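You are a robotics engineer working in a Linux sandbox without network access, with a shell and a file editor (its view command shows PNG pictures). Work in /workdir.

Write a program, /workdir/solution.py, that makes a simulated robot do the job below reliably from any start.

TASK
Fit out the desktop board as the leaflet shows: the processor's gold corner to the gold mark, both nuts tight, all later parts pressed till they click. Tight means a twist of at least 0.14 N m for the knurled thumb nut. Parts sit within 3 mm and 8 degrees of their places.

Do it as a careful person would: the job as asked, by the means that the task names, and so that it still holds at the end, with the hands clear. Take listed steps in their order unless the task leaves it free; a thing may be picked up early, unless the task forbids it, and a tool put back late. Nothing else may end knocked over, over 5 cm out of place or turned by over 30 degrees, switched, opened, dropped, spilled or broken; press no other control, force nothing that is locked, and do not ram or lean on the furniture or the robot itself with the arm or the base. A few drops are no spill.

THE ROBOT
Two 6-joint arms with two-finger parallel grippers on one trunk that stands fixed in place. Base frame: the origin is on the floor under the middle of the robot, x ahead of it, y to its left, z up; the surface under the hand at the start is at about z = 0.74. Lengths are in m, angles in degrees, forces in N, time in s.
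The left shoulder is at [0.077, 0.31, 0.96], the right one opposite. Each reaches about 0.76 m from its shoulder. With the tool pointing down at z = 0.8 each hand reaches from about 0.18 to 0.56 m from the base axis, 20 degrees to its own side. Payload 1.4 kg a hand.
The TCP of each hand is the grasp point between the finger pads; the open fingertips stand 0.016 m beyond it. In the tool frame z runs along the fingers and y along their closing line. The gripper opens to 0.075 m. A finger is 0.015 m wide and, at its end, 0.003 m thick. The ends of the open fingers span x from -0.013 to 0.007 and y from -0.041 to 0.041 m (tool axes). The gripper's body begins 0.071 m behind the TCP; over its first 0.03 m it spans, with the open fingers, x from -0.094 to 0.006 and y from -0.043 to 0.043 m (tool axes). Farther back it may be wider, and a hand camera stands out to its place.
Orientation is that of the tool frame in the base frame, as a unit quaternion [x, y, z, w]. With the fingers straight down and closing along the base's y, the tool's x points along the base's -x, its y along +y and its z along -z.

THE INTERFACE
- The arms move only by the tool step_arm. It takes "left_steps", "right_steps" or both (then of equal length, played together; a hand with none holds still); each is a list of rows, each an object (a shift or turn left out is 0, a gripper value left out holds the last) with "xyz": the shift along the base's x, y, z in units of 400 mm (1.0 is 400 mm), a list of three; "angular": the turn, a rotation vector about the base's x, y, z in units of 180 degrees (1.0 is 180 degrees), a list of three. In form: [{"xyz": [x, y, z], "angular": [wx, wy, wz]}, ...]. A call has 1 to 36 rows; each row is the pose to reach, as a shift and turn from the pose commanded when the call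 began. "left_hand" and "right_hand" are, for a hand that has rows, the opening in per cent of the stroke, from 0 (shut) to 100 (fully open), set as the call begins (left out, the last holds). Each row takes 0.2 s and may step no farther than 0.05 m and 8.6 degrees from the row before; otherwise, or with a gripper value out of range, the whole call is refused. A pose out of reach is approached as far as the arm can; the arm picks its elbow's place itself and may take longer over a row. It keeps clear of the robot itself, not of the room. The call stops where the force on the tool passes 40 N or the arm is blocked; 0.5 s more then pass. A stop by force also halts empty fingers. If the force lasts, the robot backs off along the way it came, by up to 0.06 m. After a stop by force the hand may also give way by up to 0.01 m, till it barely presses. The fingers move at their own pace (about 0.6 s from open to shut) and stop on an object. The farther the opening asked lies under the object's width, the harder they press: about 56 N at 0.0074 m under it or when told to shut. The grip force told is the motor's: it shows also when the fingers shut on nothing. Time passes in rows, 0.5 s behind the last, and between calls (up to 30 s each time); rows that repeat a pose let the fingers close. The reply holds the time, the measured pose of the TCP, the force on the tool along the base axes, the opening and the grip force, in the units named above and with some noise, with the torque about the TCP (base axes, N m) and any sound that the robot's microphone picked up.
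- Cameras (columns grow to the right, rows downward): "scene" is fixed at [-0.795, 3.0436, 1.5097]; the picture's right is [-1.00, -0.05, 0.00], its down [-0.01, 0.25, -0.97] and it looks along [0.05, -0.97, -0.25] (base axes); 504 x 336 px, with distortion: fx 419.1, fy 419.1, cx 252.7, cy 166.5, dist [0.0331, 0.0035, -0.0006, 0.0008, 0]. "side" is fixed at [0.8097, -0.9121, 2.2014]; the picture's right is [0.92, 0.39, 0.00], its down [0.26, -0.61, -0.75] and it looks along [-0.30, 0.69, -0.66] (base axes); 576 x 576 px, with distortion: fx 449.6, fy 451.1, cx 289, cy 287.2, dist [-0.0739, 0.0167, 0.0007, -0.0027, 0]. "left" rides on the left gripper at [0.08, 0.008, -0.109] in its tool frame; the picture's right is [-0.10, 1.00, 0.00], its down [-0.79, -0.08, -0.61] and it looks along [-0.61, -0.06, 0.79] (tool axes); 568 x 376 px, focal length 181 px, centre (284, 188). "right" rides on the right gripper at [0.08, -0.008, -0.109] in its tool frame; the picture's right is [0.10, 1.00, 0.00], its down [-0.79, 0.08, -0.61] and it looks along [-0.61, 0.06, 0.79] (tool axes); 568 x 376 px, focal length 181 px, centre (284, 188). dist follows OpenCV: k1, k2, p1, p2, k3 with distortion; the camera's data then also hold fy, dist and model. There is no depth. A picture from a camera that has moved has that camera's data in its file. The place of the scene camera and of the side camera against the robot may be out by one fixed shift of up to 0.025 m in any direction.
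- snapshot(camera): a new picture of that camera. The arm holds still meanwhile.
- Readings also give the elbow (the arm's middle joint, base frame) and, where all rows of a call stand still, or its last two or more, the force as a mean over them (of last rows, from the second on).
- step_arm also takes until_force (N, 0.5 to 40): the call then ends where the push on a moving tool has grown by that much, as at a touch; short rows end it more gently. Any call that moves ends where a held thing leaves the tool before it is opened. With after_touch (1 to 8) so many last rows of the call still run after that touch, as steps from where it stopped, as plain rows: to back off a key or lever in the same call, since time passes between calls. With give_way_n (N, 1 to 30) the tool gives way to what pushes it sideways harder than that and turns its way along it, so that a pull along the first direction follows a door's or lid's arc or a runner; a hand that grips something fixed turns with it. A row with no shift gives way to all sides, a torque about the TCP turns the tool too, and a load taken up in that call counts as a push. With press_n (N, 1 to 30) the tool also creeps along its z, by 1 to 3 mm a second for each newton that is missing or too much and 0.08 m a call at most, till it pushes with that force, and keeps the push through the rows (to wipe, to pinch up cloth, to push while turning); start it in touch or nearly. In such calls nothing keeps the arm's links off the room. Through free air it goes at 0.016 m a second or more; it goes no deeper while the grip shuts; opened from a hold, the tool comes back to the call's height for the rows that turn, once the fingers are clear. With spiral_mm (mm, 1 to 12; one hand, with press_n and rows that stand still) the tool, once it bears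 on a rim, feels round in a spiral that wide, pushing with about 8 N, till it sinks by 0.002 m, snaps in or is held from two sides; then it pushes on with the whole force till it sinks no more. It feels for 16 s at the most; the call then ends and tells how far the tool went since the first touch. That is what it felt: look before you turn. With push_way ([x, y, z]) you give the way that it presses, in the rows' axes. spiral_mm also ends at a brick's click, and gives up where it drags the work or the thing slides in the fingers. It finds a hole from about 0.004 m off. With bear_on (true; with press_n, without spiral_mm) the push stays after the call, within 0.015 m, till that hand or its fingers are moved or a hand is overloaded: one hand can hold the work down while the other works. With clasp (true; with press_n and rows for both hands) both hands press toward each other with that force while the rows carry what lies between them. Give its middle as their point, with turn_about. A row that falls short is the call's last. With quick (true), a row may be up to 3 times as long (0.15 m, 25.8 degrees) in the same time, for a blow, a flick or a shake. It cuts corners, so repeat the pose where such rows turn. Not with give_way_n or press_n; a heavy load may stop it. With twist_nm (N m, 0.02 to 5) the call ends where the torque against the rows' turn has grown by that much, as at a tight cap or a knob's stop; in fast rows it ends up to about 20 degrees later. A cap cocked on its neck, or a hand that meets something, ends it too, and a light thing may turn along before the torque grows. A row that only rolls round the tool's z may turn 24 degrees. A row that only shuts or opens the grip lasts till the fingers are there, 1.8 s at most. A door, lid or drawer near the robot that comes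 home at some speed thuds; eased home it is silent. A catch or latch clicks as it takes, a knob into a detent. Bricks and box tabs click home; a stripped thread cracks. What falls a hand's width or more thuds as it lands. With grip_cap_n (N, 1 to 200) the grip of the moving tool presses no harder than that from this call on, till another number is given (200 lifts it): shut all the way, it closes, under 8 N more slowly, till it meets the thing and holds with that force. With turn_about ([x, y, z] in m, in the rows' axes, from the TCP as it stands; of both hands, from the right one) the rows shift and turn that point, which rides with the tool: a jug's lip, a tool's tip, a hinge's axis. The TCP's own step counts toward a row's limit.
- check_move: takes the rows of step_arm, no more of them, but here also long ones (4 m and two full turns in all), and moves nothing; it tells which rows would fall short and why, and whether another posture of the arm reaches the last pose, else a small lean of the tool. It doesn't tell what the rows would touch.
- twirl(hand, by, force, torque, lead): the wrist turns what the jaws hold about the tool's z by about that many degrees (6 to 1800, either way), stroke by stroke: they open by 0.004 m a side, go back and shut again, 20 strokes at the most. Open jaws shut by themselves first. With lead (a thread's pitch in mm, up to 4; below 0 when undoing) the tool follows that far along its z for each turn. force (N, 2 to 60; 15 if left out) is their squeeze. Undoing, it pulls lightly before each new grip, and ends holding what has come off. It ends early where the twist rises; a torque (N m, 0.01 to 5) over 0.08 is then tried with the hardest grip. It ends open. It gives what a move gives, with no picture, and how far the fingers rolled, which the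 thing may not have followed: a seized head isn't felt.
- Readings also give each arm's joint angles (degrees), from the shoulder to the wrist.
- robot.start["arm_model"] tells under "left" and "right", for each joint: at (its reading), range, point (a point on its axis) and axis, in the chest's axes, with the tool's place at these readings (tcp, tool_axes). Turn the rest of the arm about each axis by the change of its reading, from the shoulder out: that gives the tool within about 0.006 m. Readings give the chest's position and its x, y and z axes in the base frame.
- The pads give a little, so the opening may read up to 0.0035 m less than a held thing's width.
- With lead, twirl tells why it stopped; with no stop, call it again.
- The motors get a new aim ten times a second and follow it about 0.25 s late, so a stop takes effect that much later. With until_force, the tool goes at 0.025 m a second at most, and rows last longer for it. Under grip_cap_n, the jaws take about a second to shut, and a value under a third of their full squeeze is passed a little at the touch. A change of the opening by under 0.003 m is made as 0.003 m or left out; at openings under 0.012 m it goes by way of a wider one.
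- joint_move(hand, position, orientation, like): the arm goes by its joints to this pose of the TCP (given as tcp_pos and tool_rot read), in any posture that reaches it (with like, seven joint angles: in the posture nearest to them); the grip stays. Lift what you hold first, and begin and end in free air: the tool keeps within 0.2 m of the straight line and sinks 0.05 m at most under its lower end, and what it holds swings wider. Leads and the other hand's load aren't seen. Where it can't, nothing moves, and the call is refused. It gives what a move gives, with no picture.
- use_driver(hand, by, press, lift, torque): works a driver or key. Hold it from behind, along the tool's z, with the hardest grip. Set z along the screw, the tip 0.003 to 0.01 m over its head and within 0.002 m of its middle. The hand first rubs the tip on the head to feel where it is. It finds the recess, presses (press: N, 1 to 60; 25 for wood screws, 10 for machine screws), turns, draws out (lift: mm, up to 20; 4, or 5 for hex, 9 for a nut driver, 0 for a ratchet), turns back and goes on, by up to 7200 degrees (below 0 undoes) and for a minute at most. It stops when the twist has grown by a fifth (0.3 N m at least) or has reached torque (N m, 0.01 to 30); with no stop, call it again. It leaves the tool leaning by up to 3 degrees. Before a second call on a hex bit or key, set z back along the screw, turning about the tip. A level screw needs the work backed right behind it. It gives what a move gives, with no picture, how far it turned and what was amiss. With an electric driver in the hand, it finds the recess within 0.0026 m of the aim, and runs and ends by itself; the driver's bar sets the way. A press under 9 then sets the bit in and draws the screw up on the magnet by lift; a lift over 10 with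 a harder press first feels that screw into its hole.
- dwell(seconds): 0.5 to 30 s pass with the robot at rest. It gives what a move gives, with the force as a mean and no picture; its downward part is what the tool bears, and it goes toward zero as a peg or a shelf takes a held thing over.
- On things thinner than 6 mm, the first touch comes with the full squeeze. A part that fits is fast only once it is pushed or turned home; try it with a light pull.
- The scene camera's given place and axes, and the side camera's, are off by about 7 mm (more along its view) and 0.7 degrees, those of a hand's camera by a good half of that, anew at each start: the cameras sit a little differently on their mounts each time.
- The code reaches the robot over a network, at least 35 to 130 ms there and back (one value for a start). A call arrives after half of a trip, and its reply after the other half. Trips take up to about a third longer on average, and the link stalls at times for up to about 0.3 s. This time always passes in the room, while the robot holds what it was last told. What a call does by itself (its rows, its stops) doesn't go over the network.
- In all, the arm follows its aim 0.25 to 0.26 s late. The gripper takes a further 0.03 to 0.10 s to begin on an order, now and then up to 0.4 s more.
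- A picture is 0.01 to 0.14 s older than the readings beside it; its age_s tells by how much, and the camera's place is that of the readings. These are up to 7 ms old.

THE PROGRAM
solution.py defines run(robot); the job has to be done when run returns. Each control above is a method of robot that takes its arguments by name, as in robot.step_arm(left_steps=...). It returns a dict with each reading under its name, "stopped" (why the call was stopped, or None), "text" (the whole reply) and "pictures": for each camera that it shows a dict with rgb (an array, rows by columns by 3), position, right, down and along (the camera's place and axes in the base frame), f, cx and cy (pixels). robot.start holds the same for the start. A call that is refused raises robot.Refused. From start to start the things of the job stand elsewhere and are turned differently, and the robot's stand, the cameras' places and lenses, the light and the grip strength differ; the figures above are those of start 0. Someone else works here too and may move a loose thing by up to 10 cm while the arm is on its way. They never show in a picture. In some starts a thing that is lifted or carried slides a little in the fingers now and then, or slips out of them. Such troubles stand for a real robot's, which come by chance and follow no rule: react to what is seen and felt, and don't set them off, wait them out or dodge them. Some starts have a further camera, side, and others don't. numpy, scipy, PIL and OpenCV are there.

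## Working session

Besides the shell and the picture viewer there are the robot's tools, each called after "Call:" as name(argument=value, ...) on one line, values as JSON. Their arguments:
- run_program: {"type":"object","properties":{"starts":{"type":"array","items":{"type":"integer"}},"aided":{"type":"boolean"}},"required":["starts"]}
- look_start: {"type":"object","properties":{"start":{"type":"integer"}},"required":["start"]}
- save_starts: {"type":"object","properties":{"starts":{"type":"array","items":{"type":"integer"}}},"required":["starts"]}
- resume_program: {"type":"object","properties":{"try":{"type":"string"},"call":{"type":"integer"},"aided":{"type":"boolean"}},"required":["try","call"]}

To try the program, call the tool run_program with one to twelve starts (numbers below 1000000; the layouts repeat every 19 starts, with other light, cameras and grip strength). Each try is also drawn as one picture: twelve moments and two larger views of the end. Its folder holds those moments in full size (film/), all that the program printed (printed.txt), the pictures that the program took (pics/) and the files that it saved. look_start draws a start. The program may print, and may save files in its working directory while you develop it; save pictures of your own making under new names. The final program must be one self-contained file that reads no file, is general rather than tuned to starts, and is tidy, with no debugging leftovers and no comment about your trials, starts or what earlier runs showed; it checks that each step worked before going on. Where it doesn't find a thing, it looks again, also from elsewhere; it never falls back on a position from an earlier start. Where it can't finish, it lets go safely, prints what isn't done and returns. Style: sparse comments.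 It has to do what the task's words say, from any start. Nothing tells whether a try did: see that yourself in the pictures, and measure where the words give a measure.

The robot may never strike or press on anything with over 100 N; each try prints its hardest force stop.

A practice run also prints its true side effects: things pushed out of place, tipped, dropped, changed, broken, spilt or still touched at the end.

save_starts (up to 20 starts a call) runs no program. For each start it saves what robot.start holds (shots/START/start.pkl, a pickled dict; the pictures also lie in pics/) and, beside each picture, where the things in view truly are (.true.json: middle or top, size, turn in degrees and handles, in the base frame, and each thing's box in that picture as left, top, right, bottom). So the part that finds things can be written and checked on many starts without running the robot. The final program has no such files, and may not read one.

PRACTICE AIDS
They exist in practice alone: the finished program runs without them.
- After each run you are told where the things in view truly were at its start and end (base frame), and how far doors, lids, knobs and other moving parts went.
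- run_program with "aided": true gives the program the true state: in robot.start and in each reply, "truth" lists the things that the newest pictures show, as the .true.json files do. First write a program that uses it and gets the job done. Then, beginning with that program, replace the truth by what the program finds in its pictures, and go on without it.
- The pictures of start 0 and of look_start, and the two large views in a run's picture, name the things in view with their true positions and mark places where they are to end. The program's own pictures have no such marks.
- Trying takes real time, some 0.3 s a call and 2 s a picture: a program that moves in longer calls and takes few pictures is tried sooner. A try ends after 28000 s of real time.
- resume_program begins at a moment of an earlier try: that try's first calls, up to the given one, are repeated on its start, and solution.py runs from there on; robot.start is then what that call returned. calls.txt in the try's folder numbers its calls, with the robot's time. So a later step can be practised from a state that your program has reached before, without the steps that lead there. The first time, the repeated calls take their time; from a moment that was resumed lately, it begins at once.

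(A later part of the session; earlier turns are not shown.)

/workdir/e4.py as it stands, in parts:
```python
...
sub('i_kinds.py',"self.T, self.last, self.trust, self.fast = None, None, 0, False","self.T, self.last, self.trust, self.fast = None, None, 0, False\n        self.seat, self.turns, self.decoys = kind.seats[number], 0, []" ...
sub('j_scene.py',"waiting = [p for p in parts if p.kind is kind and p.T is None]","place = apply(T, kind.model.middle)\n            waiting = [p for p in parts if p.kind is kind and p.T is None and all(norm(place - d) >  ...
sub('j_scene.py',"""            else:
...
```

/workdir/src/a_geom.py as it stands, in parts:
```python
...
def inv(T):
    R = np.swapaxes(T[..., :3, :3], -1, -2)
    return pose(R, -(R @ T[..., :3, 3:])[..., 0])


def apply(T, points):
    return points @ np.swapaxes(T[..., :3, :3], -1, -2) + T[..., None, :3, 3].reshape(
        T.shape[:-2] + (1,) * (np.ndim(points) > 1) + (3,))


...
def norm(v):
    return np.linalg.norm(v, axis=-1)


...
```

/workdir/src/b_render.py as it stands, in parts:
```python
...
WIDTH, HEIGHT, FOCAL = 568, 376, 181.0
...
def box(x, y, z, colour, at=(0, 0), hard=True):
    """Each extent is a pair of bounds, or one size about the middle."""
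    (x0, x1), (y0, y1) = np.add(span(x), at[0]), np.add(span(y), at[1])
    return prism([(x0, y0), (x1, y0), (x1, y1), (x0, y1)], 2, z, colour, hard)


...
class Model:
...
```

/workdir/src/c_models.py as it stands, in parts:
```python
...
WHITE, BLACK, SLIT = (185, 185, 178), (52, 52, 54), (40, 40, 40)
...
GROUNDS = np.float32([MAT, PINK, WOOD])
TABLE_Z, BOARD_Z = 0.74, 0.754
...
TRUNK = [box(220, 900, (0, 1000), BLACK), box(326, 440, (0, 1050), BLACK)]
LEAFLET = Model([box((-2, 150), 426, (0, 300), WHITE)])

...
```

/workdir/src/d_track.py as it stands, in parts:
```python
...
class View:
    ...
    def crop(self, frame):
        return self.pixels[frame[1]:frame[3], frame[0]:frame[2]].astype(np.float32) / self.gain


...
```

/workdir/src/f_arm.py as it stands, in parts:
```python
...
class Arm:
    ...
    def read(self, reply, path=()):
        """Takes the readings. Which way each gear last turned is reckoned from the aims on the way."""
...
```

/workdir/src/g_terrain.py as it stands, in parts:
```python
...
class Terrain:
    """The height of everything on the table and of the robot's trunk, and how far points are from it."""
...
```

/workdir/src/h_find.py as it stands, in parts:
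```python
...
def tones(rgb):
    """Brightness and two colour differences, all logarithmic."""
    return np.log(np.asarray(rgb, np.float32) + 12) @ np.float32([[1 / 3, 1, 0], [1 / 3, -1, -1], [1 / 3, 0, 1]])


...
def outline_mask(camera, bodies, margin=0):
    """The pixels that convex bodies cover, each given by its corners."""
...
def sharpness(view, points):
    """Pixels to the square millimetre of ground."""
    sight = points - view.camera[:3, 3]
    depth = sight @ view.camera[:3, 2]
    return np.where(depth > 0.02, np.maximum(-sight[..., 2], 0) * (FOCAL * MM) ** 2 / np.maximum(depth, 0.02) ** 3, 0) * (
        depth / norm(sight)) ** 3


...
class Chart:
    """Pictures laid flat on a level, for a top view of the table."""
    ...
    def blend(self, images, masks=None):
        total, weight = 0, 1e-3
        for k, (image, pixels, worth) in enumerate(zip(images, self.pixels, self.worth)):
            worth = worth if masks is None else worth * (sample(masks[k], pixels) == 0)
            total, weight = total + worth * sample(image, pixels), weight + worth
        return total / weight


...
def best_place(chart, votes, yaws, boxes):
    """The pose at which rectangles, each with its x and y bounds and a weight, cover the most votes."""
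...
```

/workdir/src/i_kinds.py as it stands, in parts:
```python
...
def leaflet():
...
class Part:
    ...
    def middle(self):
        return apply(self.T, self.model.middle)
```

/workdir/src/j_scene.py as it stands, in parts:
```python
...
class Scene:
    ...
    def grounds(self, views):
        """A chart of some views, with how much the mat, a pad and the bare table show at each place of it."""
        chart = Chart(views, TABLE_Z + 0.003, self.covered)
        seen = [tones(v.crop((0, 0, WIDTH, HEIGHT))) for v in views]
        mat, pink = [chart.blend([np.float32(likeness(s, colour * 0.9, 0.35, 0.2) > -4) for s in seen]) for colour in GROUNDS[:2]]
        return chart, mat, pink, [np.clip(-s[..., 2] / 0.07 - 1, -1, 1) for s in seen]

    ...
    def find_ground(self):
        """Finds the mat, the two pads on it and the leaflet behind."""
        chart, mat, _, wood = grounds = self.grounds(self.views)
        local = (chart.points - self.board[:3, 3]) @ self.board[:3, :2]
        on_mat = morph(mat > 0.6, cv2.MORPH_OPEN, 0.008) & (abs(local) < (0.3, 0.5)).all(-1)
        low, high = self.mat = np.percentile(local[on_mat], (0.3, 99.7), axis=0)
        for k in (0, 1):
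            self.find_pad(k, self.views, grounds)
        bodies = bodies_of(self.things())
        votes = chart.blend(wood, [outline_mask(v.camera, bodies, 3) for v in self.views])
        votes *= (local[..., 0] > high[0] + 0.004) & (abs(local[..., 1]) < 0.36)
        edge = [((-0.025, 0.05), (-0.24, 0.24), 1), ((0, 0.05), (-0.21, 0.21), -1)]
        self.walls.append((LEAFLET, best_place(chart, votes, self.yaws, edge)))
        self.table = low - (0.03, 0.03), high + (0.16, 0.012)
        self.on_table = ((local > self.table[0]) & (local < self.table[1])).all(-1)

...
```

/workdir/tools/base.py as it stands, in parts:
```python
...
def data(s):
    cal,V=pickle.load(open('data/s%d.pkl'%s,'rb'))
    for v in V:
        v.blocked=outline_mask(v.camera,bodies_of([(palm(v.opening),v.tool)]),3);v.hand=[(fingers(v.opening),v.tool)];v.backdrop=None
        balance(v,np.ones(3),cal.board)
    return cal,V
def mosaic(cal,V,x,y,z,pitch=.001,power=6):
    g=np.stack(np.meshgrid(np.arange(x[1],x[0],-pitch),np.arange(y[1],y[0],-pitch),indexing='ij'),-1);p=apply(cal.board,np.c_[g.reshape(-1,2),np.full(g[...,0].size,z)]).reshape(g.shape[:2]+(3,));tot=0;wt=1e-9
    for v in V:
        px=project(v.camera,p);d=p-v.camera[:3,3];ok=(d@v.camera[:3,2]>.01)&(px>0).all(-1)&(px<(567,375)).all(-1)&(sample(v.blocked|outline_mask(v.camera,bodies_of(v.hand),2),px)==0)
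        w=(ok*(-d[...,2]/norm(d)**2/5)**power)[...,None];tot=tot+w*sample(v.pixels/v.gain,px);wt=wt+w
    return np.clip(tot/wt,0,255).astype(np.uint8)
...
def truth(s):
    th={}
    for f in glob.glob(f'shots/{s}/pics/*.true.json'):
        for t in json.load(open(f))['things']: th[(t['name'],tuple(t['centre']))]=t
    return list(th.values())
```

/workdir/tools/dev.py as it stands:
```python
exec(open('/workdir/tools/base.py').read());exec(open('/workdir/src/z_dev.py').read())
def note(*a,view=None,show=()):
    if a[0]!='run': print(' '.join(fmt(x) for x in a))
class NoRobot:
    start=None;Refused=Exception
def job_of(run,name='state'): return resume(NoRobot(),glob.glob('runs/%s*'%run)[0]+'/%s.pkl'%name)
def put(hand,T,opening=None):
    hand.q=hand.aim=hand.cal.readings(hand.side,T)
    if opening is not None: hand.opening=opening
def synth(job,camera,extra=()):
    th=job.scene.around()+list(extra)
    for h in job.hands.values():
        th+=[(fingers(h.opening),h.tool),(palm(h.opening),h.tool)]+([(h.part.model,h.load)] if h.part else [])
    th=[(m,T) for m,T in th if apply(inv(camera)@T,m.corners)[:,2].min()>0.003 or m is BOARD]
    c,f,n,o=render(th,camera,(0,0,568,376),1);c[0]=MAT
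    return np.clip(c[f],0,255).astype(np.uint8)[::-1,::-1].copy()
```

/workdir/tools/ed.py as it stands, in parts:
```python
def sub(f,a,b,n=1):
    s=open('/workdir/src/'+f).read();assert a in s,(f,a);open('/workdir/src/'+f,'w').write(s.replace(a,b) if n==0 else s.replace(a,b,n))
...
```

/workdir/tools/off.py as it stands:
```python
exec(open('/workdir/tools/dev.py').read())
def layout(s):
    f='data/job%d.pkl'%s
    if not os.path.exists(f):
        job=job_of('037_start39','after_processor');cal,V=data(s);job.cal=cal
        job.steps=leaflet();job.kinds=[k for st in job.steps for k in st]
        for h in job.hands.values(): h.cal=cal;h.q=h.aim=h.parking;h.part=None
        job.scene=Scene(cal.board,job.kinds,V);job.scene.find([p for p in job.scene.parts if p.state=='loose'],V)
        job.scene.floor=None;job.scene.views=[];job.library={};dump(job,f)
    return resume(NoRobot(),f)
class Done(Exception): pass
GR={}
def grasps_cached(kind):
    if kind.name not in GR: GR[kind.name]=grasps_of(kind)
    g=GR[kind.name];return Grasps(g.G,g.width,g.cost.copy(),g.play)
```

View /workdir/v/a.png

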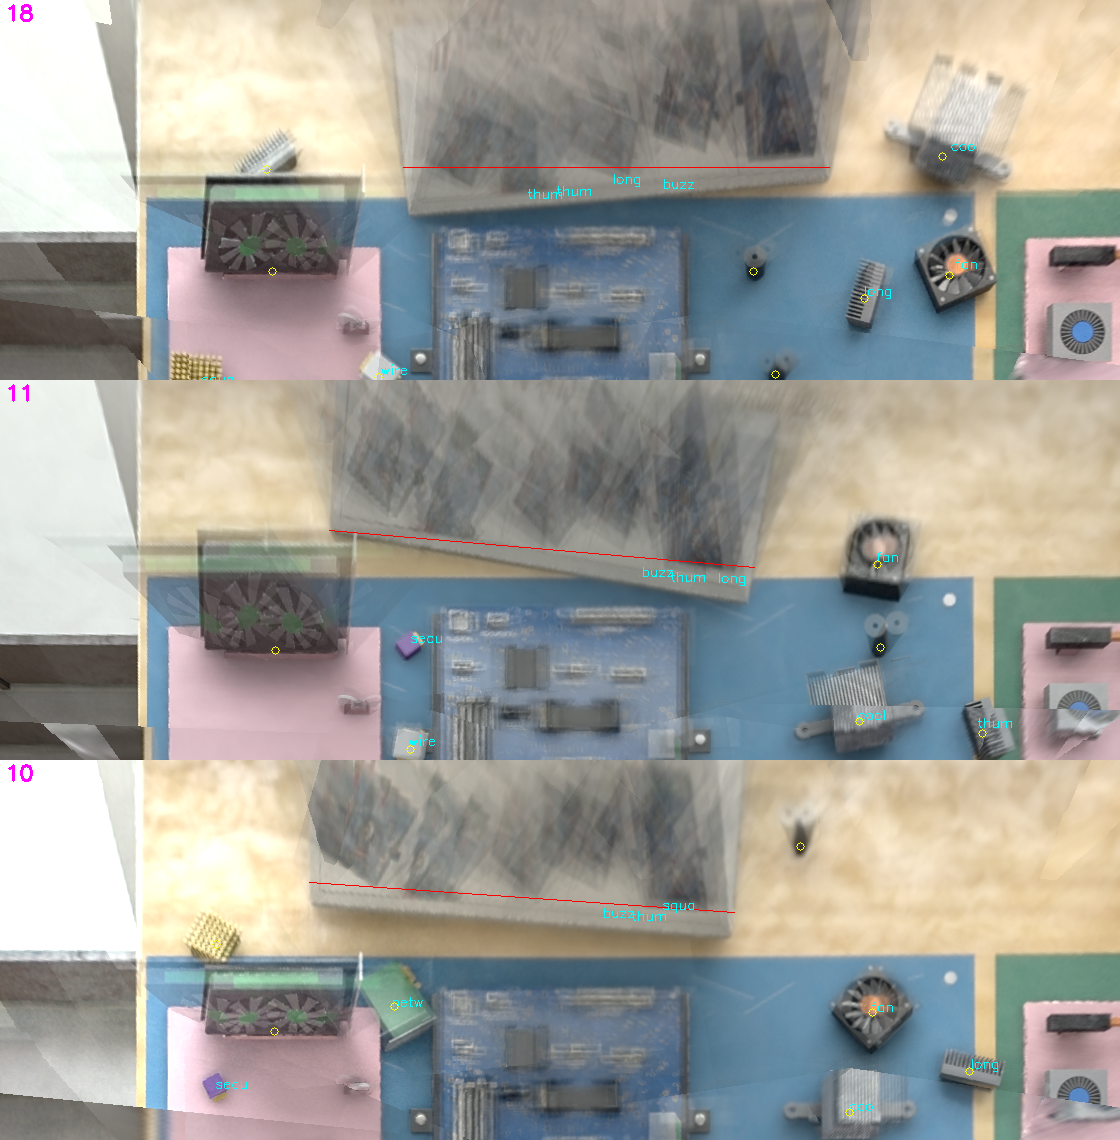

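```bash
cd /workdir && cat > t89.py <<'E'
exec(open('/workdir/tools/off.py').read())
s=10;job=layout(s);cal,V=data(s);print(len(V))
T=job.scene.walls[0][1]
sc=[(sharpness(v,T[:3,3]),k) for k,v in enumerate(V)]
ims=[cv2.resize(gam(V[k].pixels,.7)[::-1,::-1],None,fx=1,fy=1) for k in (1,2,3,8,9,10) if k<len(V)]
cv2.imwrite('v/a.png',np.vstack([np.hstack(ims[i:i+2]) for i in (0,2,4)])[...,::-1])
E
python3 t89.py; sed -n '/^def tones/,/^class Skin/p;/^GROUNDS/,/^def strangeness/p' src/h_find.py | head -70; sed -n '/^def rack_solids/,/^RACK/p' src/c_models.py
```

```text
18
def tones(rgb):
    """Brightness and two colour differences, all logarithmic."""
    return np.log(np.asarray(rgb, np.float32) + 12) @ np.float32([[1 / 3, 1, 0], [1 / 3, -1, -1], [1 / 3, 0, 1]])


def likeness(seen, colour, light=0.3, gloss=0.25, noise=0.05):
    """The log-likelihood of tones for a surface of this colour."""
    tone = tones(colour)
    chroma = norm(tone[1:])
    sd = np.array([light, noise + gloss * chroma, noise + 0.05 * chroma])
    whiten = (rx(np.arctan2(tone[2], tone[1])) / sd).astype(np.float32)
    miss = (seen - tone) @ whiten
    return -0.5 * np.einsum('...i,...i', miss, miss)


def outline_mask(camera, bodies, margin=0):
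    """The pixels that convex bodies cover, each given by its corners."""
    mask = np.zeros((HEIGHT, WIDTH), np.uint8)
    for corners in bodies:
        if ((corners - camera[:3, 3]) @ camera[:3, 2]).max() > 0.004:
            cv2.fillConvexPoly(mask, cv2.convexHull(np.round(project(camera, corners) * 4).astype(np.int32)), 1, shift=2)
    return cv2.dilate(mask, np.ones((2 * margin + 1,) * 2))


def bodies_of(things):
    return [apply(T, corners) for model, T in things for corners in model.hulls]


def balance(view, cast, board):
    """Sets the view's gain so that the mat, the pads and the table have their usual colours."""
    v, u = np.mgrid[2:HEIGHT:5, 2:WIDTH:5].reshape(2, -1)
    sight = rays(view.camera, np.c_[u, v].astype(float))
    ground = view.camera[:3, 3] + sight * ((TABLE_Z - view.camera[2, 3]) / np.minimum(sight[:, 2], -1e-6))[:, None]
    ground = abs(apply(inv(board), ground)[:, :2])
    usable = (ground < (0.21, 0.4)).all(1) & (ground > 0.135).any(1) & (view.blocked[v, u] == 0)
    pixels, gain = view.pixels[v[usable], u[usable]].astype(np.float32), cast
    for gloss in (0.3, 0.2, 0.15) if len(pixels) else ():
        fits = np.array([likeness(tones(pixels / gain), colour, 0.4, gloss) for colour in GROUNDS])
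        ratios = (pixels / GROUNDS[fits.argmax(0)])[fits.max(0) > -3]
        if len(ratios) > 150:
            light = ratios.mean(1, keepdims=True)
            gain = np.median(ratios / light, 0) * np.percentile(light, 60)
    view.gain = np.float32(gain)


def strangeness(view, zones):
    """How unlike the ground each pixel is, from 0 to 1. zones: where the mat, a pad and the bare table may show."""
    image = blur(view.crop((0, 0, WIDTH, HEIGHT)), 0.5)
    seen, light = tones(image), image.mean(2)
    strange = np.ones((HEIGHT, WIDTH), np.float32)
    for zone, colour, tolerance in zip(zones, GROUNDS, (0.12, 0.1, 0.14)):
        near = np.float32(zone & (likeness(seen, colour, 0.3, 0.12, 0.04) > -3.5))[..., None]
        sums = blur(shrink(np.dstack([image * near, near]), 8), 2.5) + 0.01 * np.append(colour, np.float32(1))
        ground = cv2.resize(sums[..., :3] / sums[..., 3:], (WIDTH, HEIGHT))
        ratio = light / ground.mean(2)
        hue = norm(image - ground * ratio[..., None]) / (light + 15) / tolerance - 0.5
        unlike = np.maximum(hue, np.maximum((0.62 - ratio) / 0.24, (ratio - 1.3) / 0.4))
        np.minimum(strange, np.maximum(unlike, 0), out=strange, where=zone)
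    return strange


class Votes:
    """For the pixels of a window, how well they go with a colour: 1 if so, -1 if they show the ground."""

    def __init__(self, view, frame, hidden):
        part = np.s_[frame[1]:frame[3], frame[0]:frame[2]]
        self.seen, self.strange = tones(blur(view.crop(frame), 0.6)), view.strange[part]
        self.open = np.float32(hidden[part] == 0)

    def of(self, colour):
def rack_solids():
    solids = [box(318, 212, (0, 5), PINK)] + [box(150, 20, (5, 11), PINK, (-75, y)) for y in (34, 80)]
    for at, size, length in FOAMS.values():
        solids += [box(*size, (5, 11), PINK, at), box(2.8, length, (5, 11.03), SLIT, at, False)]
    return solids


RACK, PAD = Model(rack_solids()), Model([box(150, 212, (0, 5), PINK)])
```

View /workdir/v/a.png

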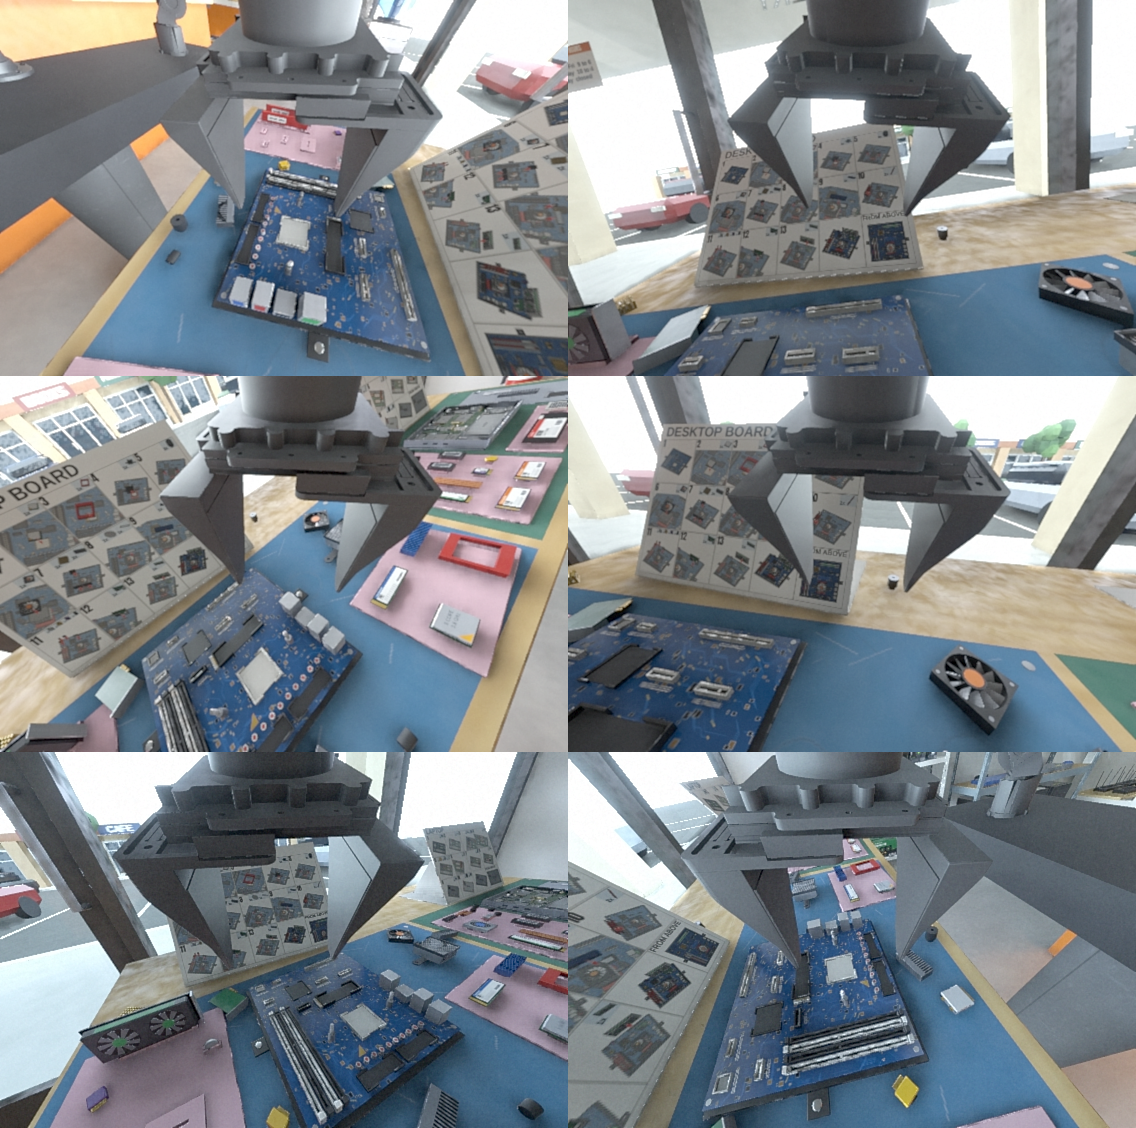

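```bash
cd /workdir && cp -r src dev/src_c15a && cat > t90.py <<'E'
exec(open('/workdir/tools/off.py').read())
ims=[]
for s in eval(sys.argv[1]):
    job=layout(s);cal,V=data(s);sc=job.scene;sc.walls=[]
    chart=Chart(V,TABLE_Z+.003,sc.covered)
    seen=[tones(v.crop((0,0,WIDTH,HEIGHT))) for v in V]
    b=chart.blend([x[...,2] for x in seen]);l=chart.blend([x[...,0] for x in seen]);r=chart.blend([x[...,1] for x in seen])
    im=np.dstack([np.clip(128-b*300,0,255),np.clip((l-4)*120,0,255),np.clip(128+r*300,0,255)]).astype(np.uint8)
    ims.append(im[::-1,::-1][30:130,60:480])
    T=layout(s).scene.walls[0][1]
    def at(x,y): 
        p=apply(T,np.array([x,y,0]));i=((p[:2]-Terrain.CORNER)/chart.PITCH).astype(int);return np.array([l[tuple(i)],r[tuple(i)],b[tuple(i)]]).round(2)
    print(s,at(-.008,-.1),at(.03,0.05),at(.04,-.3),at(.04,.3))
print(tones(GROUNDS[2]),GROUNDS)
E
python3 t90.py "range(0,19,2)"
```

```text
0 [ 4.57  0.11 -0.26] [ 4.9   0.03 -0.09] [ 5.22  0.13 -0.25] [ 5.38  0.08 -0.22]
2 [ 4.57  0.12 -0.26] [ 4.98  0.02 -0.06] [ 5.35  0.14 -0.25] [ 5.27  0.1  -0.24]
4 [ 4.57  0.09 -0.2 ] [ 4.81 -0.01 -0.06] [ 5.29  0.07 -0.17] [ 5.32  0.08 -0.2 ]
6 [ 4.77  0.04 -0.1 ] [ 4.66  0.01 -0.06] [ 5.29  0.12 -0.23] [ 5.41  0.09 -0.18]
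8 [ 4.71  0.07 -0.16] [ 5.06  0.   -0.08] [ 5.25  0.1  -0.24] [ 5.19  0.12 -0.3 ]
10 [ 4.9   0.03 -0.1 ] [ 4.78  0.03 -0.07] [ 5.34  0.12 -0.22] [ 5.51  0.1  -0.19]
12 [ 4.92  0.03 -0.1 ] [ 4.78  0.   -0.06] [ 5.34  0.13 -0.24] [ 5.45  0.1  -0.22]
14 [ 4.49  0.1  -0.23] [ 4.81  0.   -0.05] [ 5.07  0.11 -0.24] [ 5.26  0.07 -0.2 ]
16 [ 4.59  0.11 -0.24] [ 4.96  0.   -0.07] [ 5.2   0.1  -0.23] [ 5.25  0.09 -0.24]
18 [ 4.76  0.03 -0.07] [ 4.48 -0.01 -0.01] [ 4.73 -0.03 -0.03] [ 5.48  0.09 -0.21]
[ 5.1   0.15 -0.31] [[ 65. 104. 131.]
 [190. 152. 162.]
 [190. 162. 115.]]
```

```bash
cd /workdir && cat > /tmp/e.py <<'E'
exec(open('/workdir/tools/ed.py').read())
sub('j_scene.py',"[np.clip(-s[..., 2] / 0.07 - 1, -1, 1) for s in seen]","[np.clip((-s[..., 2] - 0.135) / 0.06, -1, 1) for s in seen]")
sub('j_scene.py',"""        votes = chart.blend(wood, [outline_mask(v.camera, bodies, 3) for v in self.views])
        votes *= (local[..., 0] > high[0] + 0.004) & (abs(local[..., 1]) < 0.36)
        edge = [((-0.025, 0.05), (-0.24, 0.24), 1), ((0, 0.05), (-0.21, 0.21), -1)]
        self.walls.append((LEAFLET, best_place(chart, votes, self.yaws, edge)))
""","""        votes = np.maximum(chart.blend(wood, [outline_mask(v.camera, bodies, 3) for v in self.views]), 2 * mat - 1)
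        votes *= (local[..., 0] > 0.125) & (abs(local[..., 1]) < 0.36)
        edge = [((-0.012, 0.05), (-0.235, 0.235), 1), ((0, 0.05), (-0.21, 0.21), -1)]
        self.walls.append((LEAFLET, best_place(chart, votes, self.yaws, edge)))
""")
E
python3 /tmp/e.py; cat > t88.py <<'E'
exec(open('/workdir/tools/off.py').read())
ims=[]
for s in eval(sys.argv[1]):
    cal,V=data(s);sc=Scene(cal.board,[k for st in leaflet() for k in st],V);T=sc.walls[0][1]
    m=gam(mosaic(cal,V,(.1,.3),(-.3,.3),-.01,.001,3),.7).copy()
    def px(p):
        l=apply(inv(cal.board),p);return int((.3-l[1])*1e3),int((.3-l[0])*1e3)
    cv2.polylines(m,[np.array([px(apply(T,np.array(p))) for p in([.05,-.213,0],[0,-.213,0],[0,.213,0],[.05,.213,0])])],False,(255,0,0),1)
    cv2.putText(m,str(s),(5,20),0,.7,(255,0,255),2);ims.append(cv2.resize(m,None,fx=.66,fy=.66,interpolation=cv2.INTER_AREA))
ims+=[ims[0]*0]*(-len(ims)%3)
cv2.imwrite('v/a.png',np.vstack([np.hstack(ims[i:i+3]) for i in range(0,len(ims),3)])[...,::-1])
E
time python3 t88.py "range(19)"
```

```text
real	0m54.574s
user	0m57.365s
sys	0m1.755s
```

View /workdir/v/a.png

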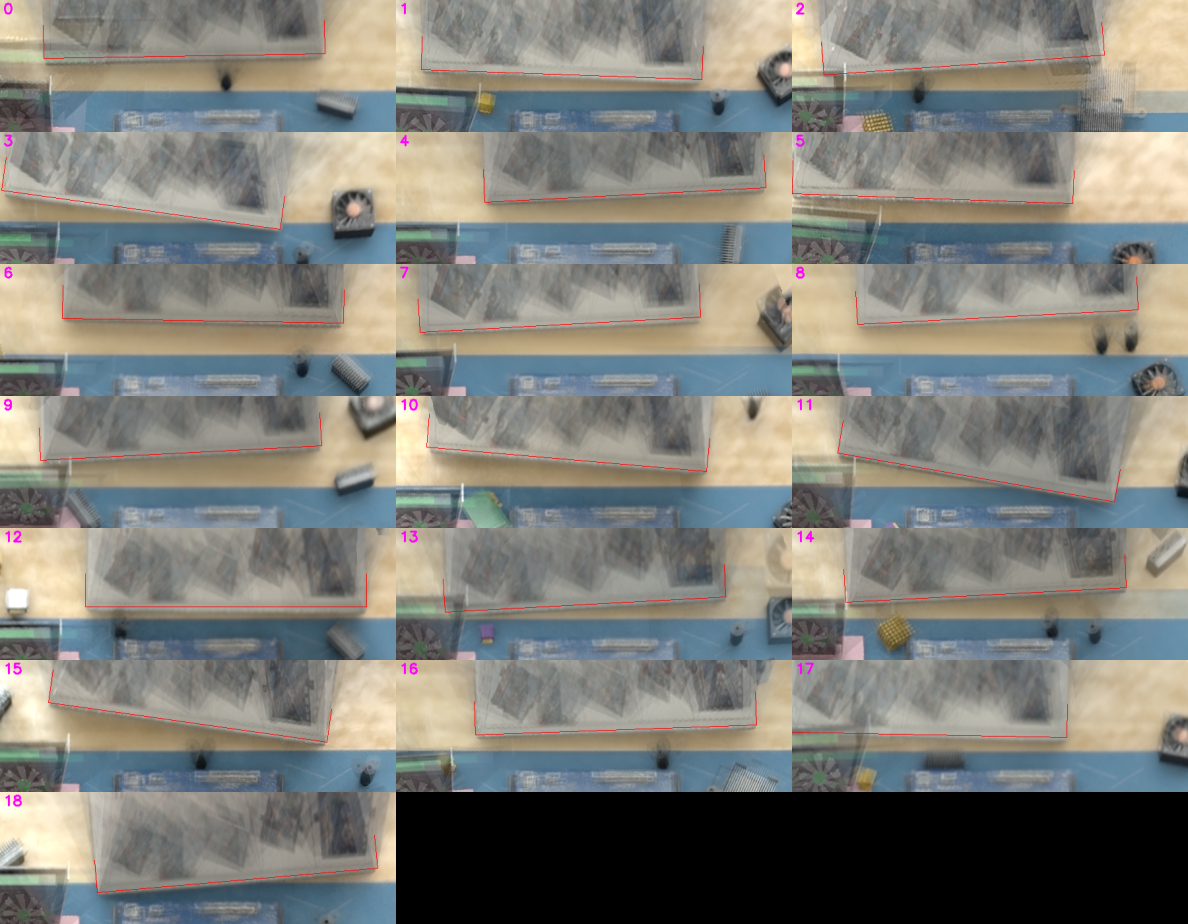

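```bash
cd /workdir && cat > /tmp/e.py <<'E'
exec(open('/workdir/tools/ed.py').read())
sub('c_models.py',"LEAFLET = Model([box((-2, 150), 426, (0, 300), WHITE)])","LEAFLET = Model([box((-8, 150), 430, (0, 12), WHITE), box((2, 150), 430, (0, 300), WHITE)])")
E
python3 /tmp/e.py; rm data/job*.pkl; cat > t91.py <<'E'
exec(open('/workdir/tools/off.py').read())
def note(*a,**k): pass
key={'cooler':'finned','thumb nut':'knurled','fan':'cooler fan','square heat sink':'square','long heat sink':'long','security module':'secur','buzzer':'buzz','start button':'start','wireless module':'wireless','network card':'network'}
for s in eval(sys.argv[1]):
    job=layout(s);out=[];tr=truth(s)
    for p in job.scene.parts:
        if p.state!='loose': continue
        c=[np.array(t['centre']) for t in tr if key[p.kind.name] in t['name'].lower()]
        if p.T is None: out.append(p.kind.name[:4]+'?'+str([(x[:2]*1e3).astype(int).tolist() for x in c]));continue
        if len(c)>=len(p.kind.seats):
            d=norm((np.array(c)-p.middle)[:,:2]).min()
            if d>.01: out.append('%s WRONG(%d,%d)%.2f'%(p.kind.name[:4],*p.middle[:2]*1e3,p.trust));continue
        if p.trust<.45: out.append('%s(%d,%d)%.2f'%(p.kind.name[:4],*p.middle[:2]*1e3,p.trust))
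    print(s,' '.join(out),flush=True)
E
(python3 t91.py "range(0,19,2)" > /tmp/a1.txt 2>&1 &  python3 t91.py "range(1,19,2)" > /tmp/a2.txt 2>&1; wait); sort -n /tmp/a1.txt /tmp/a2.txt | cut -c1-260
```

```text
0 thum(736,-17)0.44 thum(621,-183)0.38 squa(711,305)0.34 buzz(438,-392)0.37
1 thum?[[698, -263], [363, -155]] buzz(714,-262)0.45
2 thum WRONG(627,-149)0.43 fan?[[778, -393]] long WRONG(617,-406)0.43
3 thum(617,-231)0.41 thum WRONG(265,-360)0.25
4 thum?[[361, -86], [429, -184]]
5 thum(646,-226)0.25 thum WRONG(302,-265)0.27
6 thum(575,-282)0.31 thum?[[575, -282], [651, -232]] squa(655,242)0.27
7 thum(566,-486)0.27 thum WRONG(695,-414)0.23 fan WRONG(732,-416)0.48
8 thum(683,-194)0.41 thum(690,-238)0.39 secu(728,313)0.25
9 thum(654,-420)0.20 fan WRONG(800,-340)0.39
10 thum WRONG(253,-252)0.39 squa(683,270)0.30 buzz(312,-159)0.42
11 thum WRONG(352,89)0.55 fan(789,-339)0.41 buzz(529,-187)0.44
12 buzz(347,-25)0.44 star(687,120)0.29 wire(700,249)0.35
13 thum WRONG(726,-346)0.35 fan?[[718, -366]] long WRONG(603,-378)0.63 buzz(709,-293)0.27
14 thum WRONG(509,324)0.86 thum(656,-166)0.45 fan WRONG(656,-488)0.52 long?[[769, -340], [520, 338]] long?[[769, -340], [520, 338]]
15 thum(705,-76)0.38 thum(682,-327)0.22
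16 
17 thum(571,-287)0.34 thum WRONG(676,-515)0.44 long WRONG(685,-532)0.79
18 cool WRONG(771,-467)0.69 thum(548,-294)0.22 thum?[[547, -292], [651, -270]] buzz(663,-270)0.41
```

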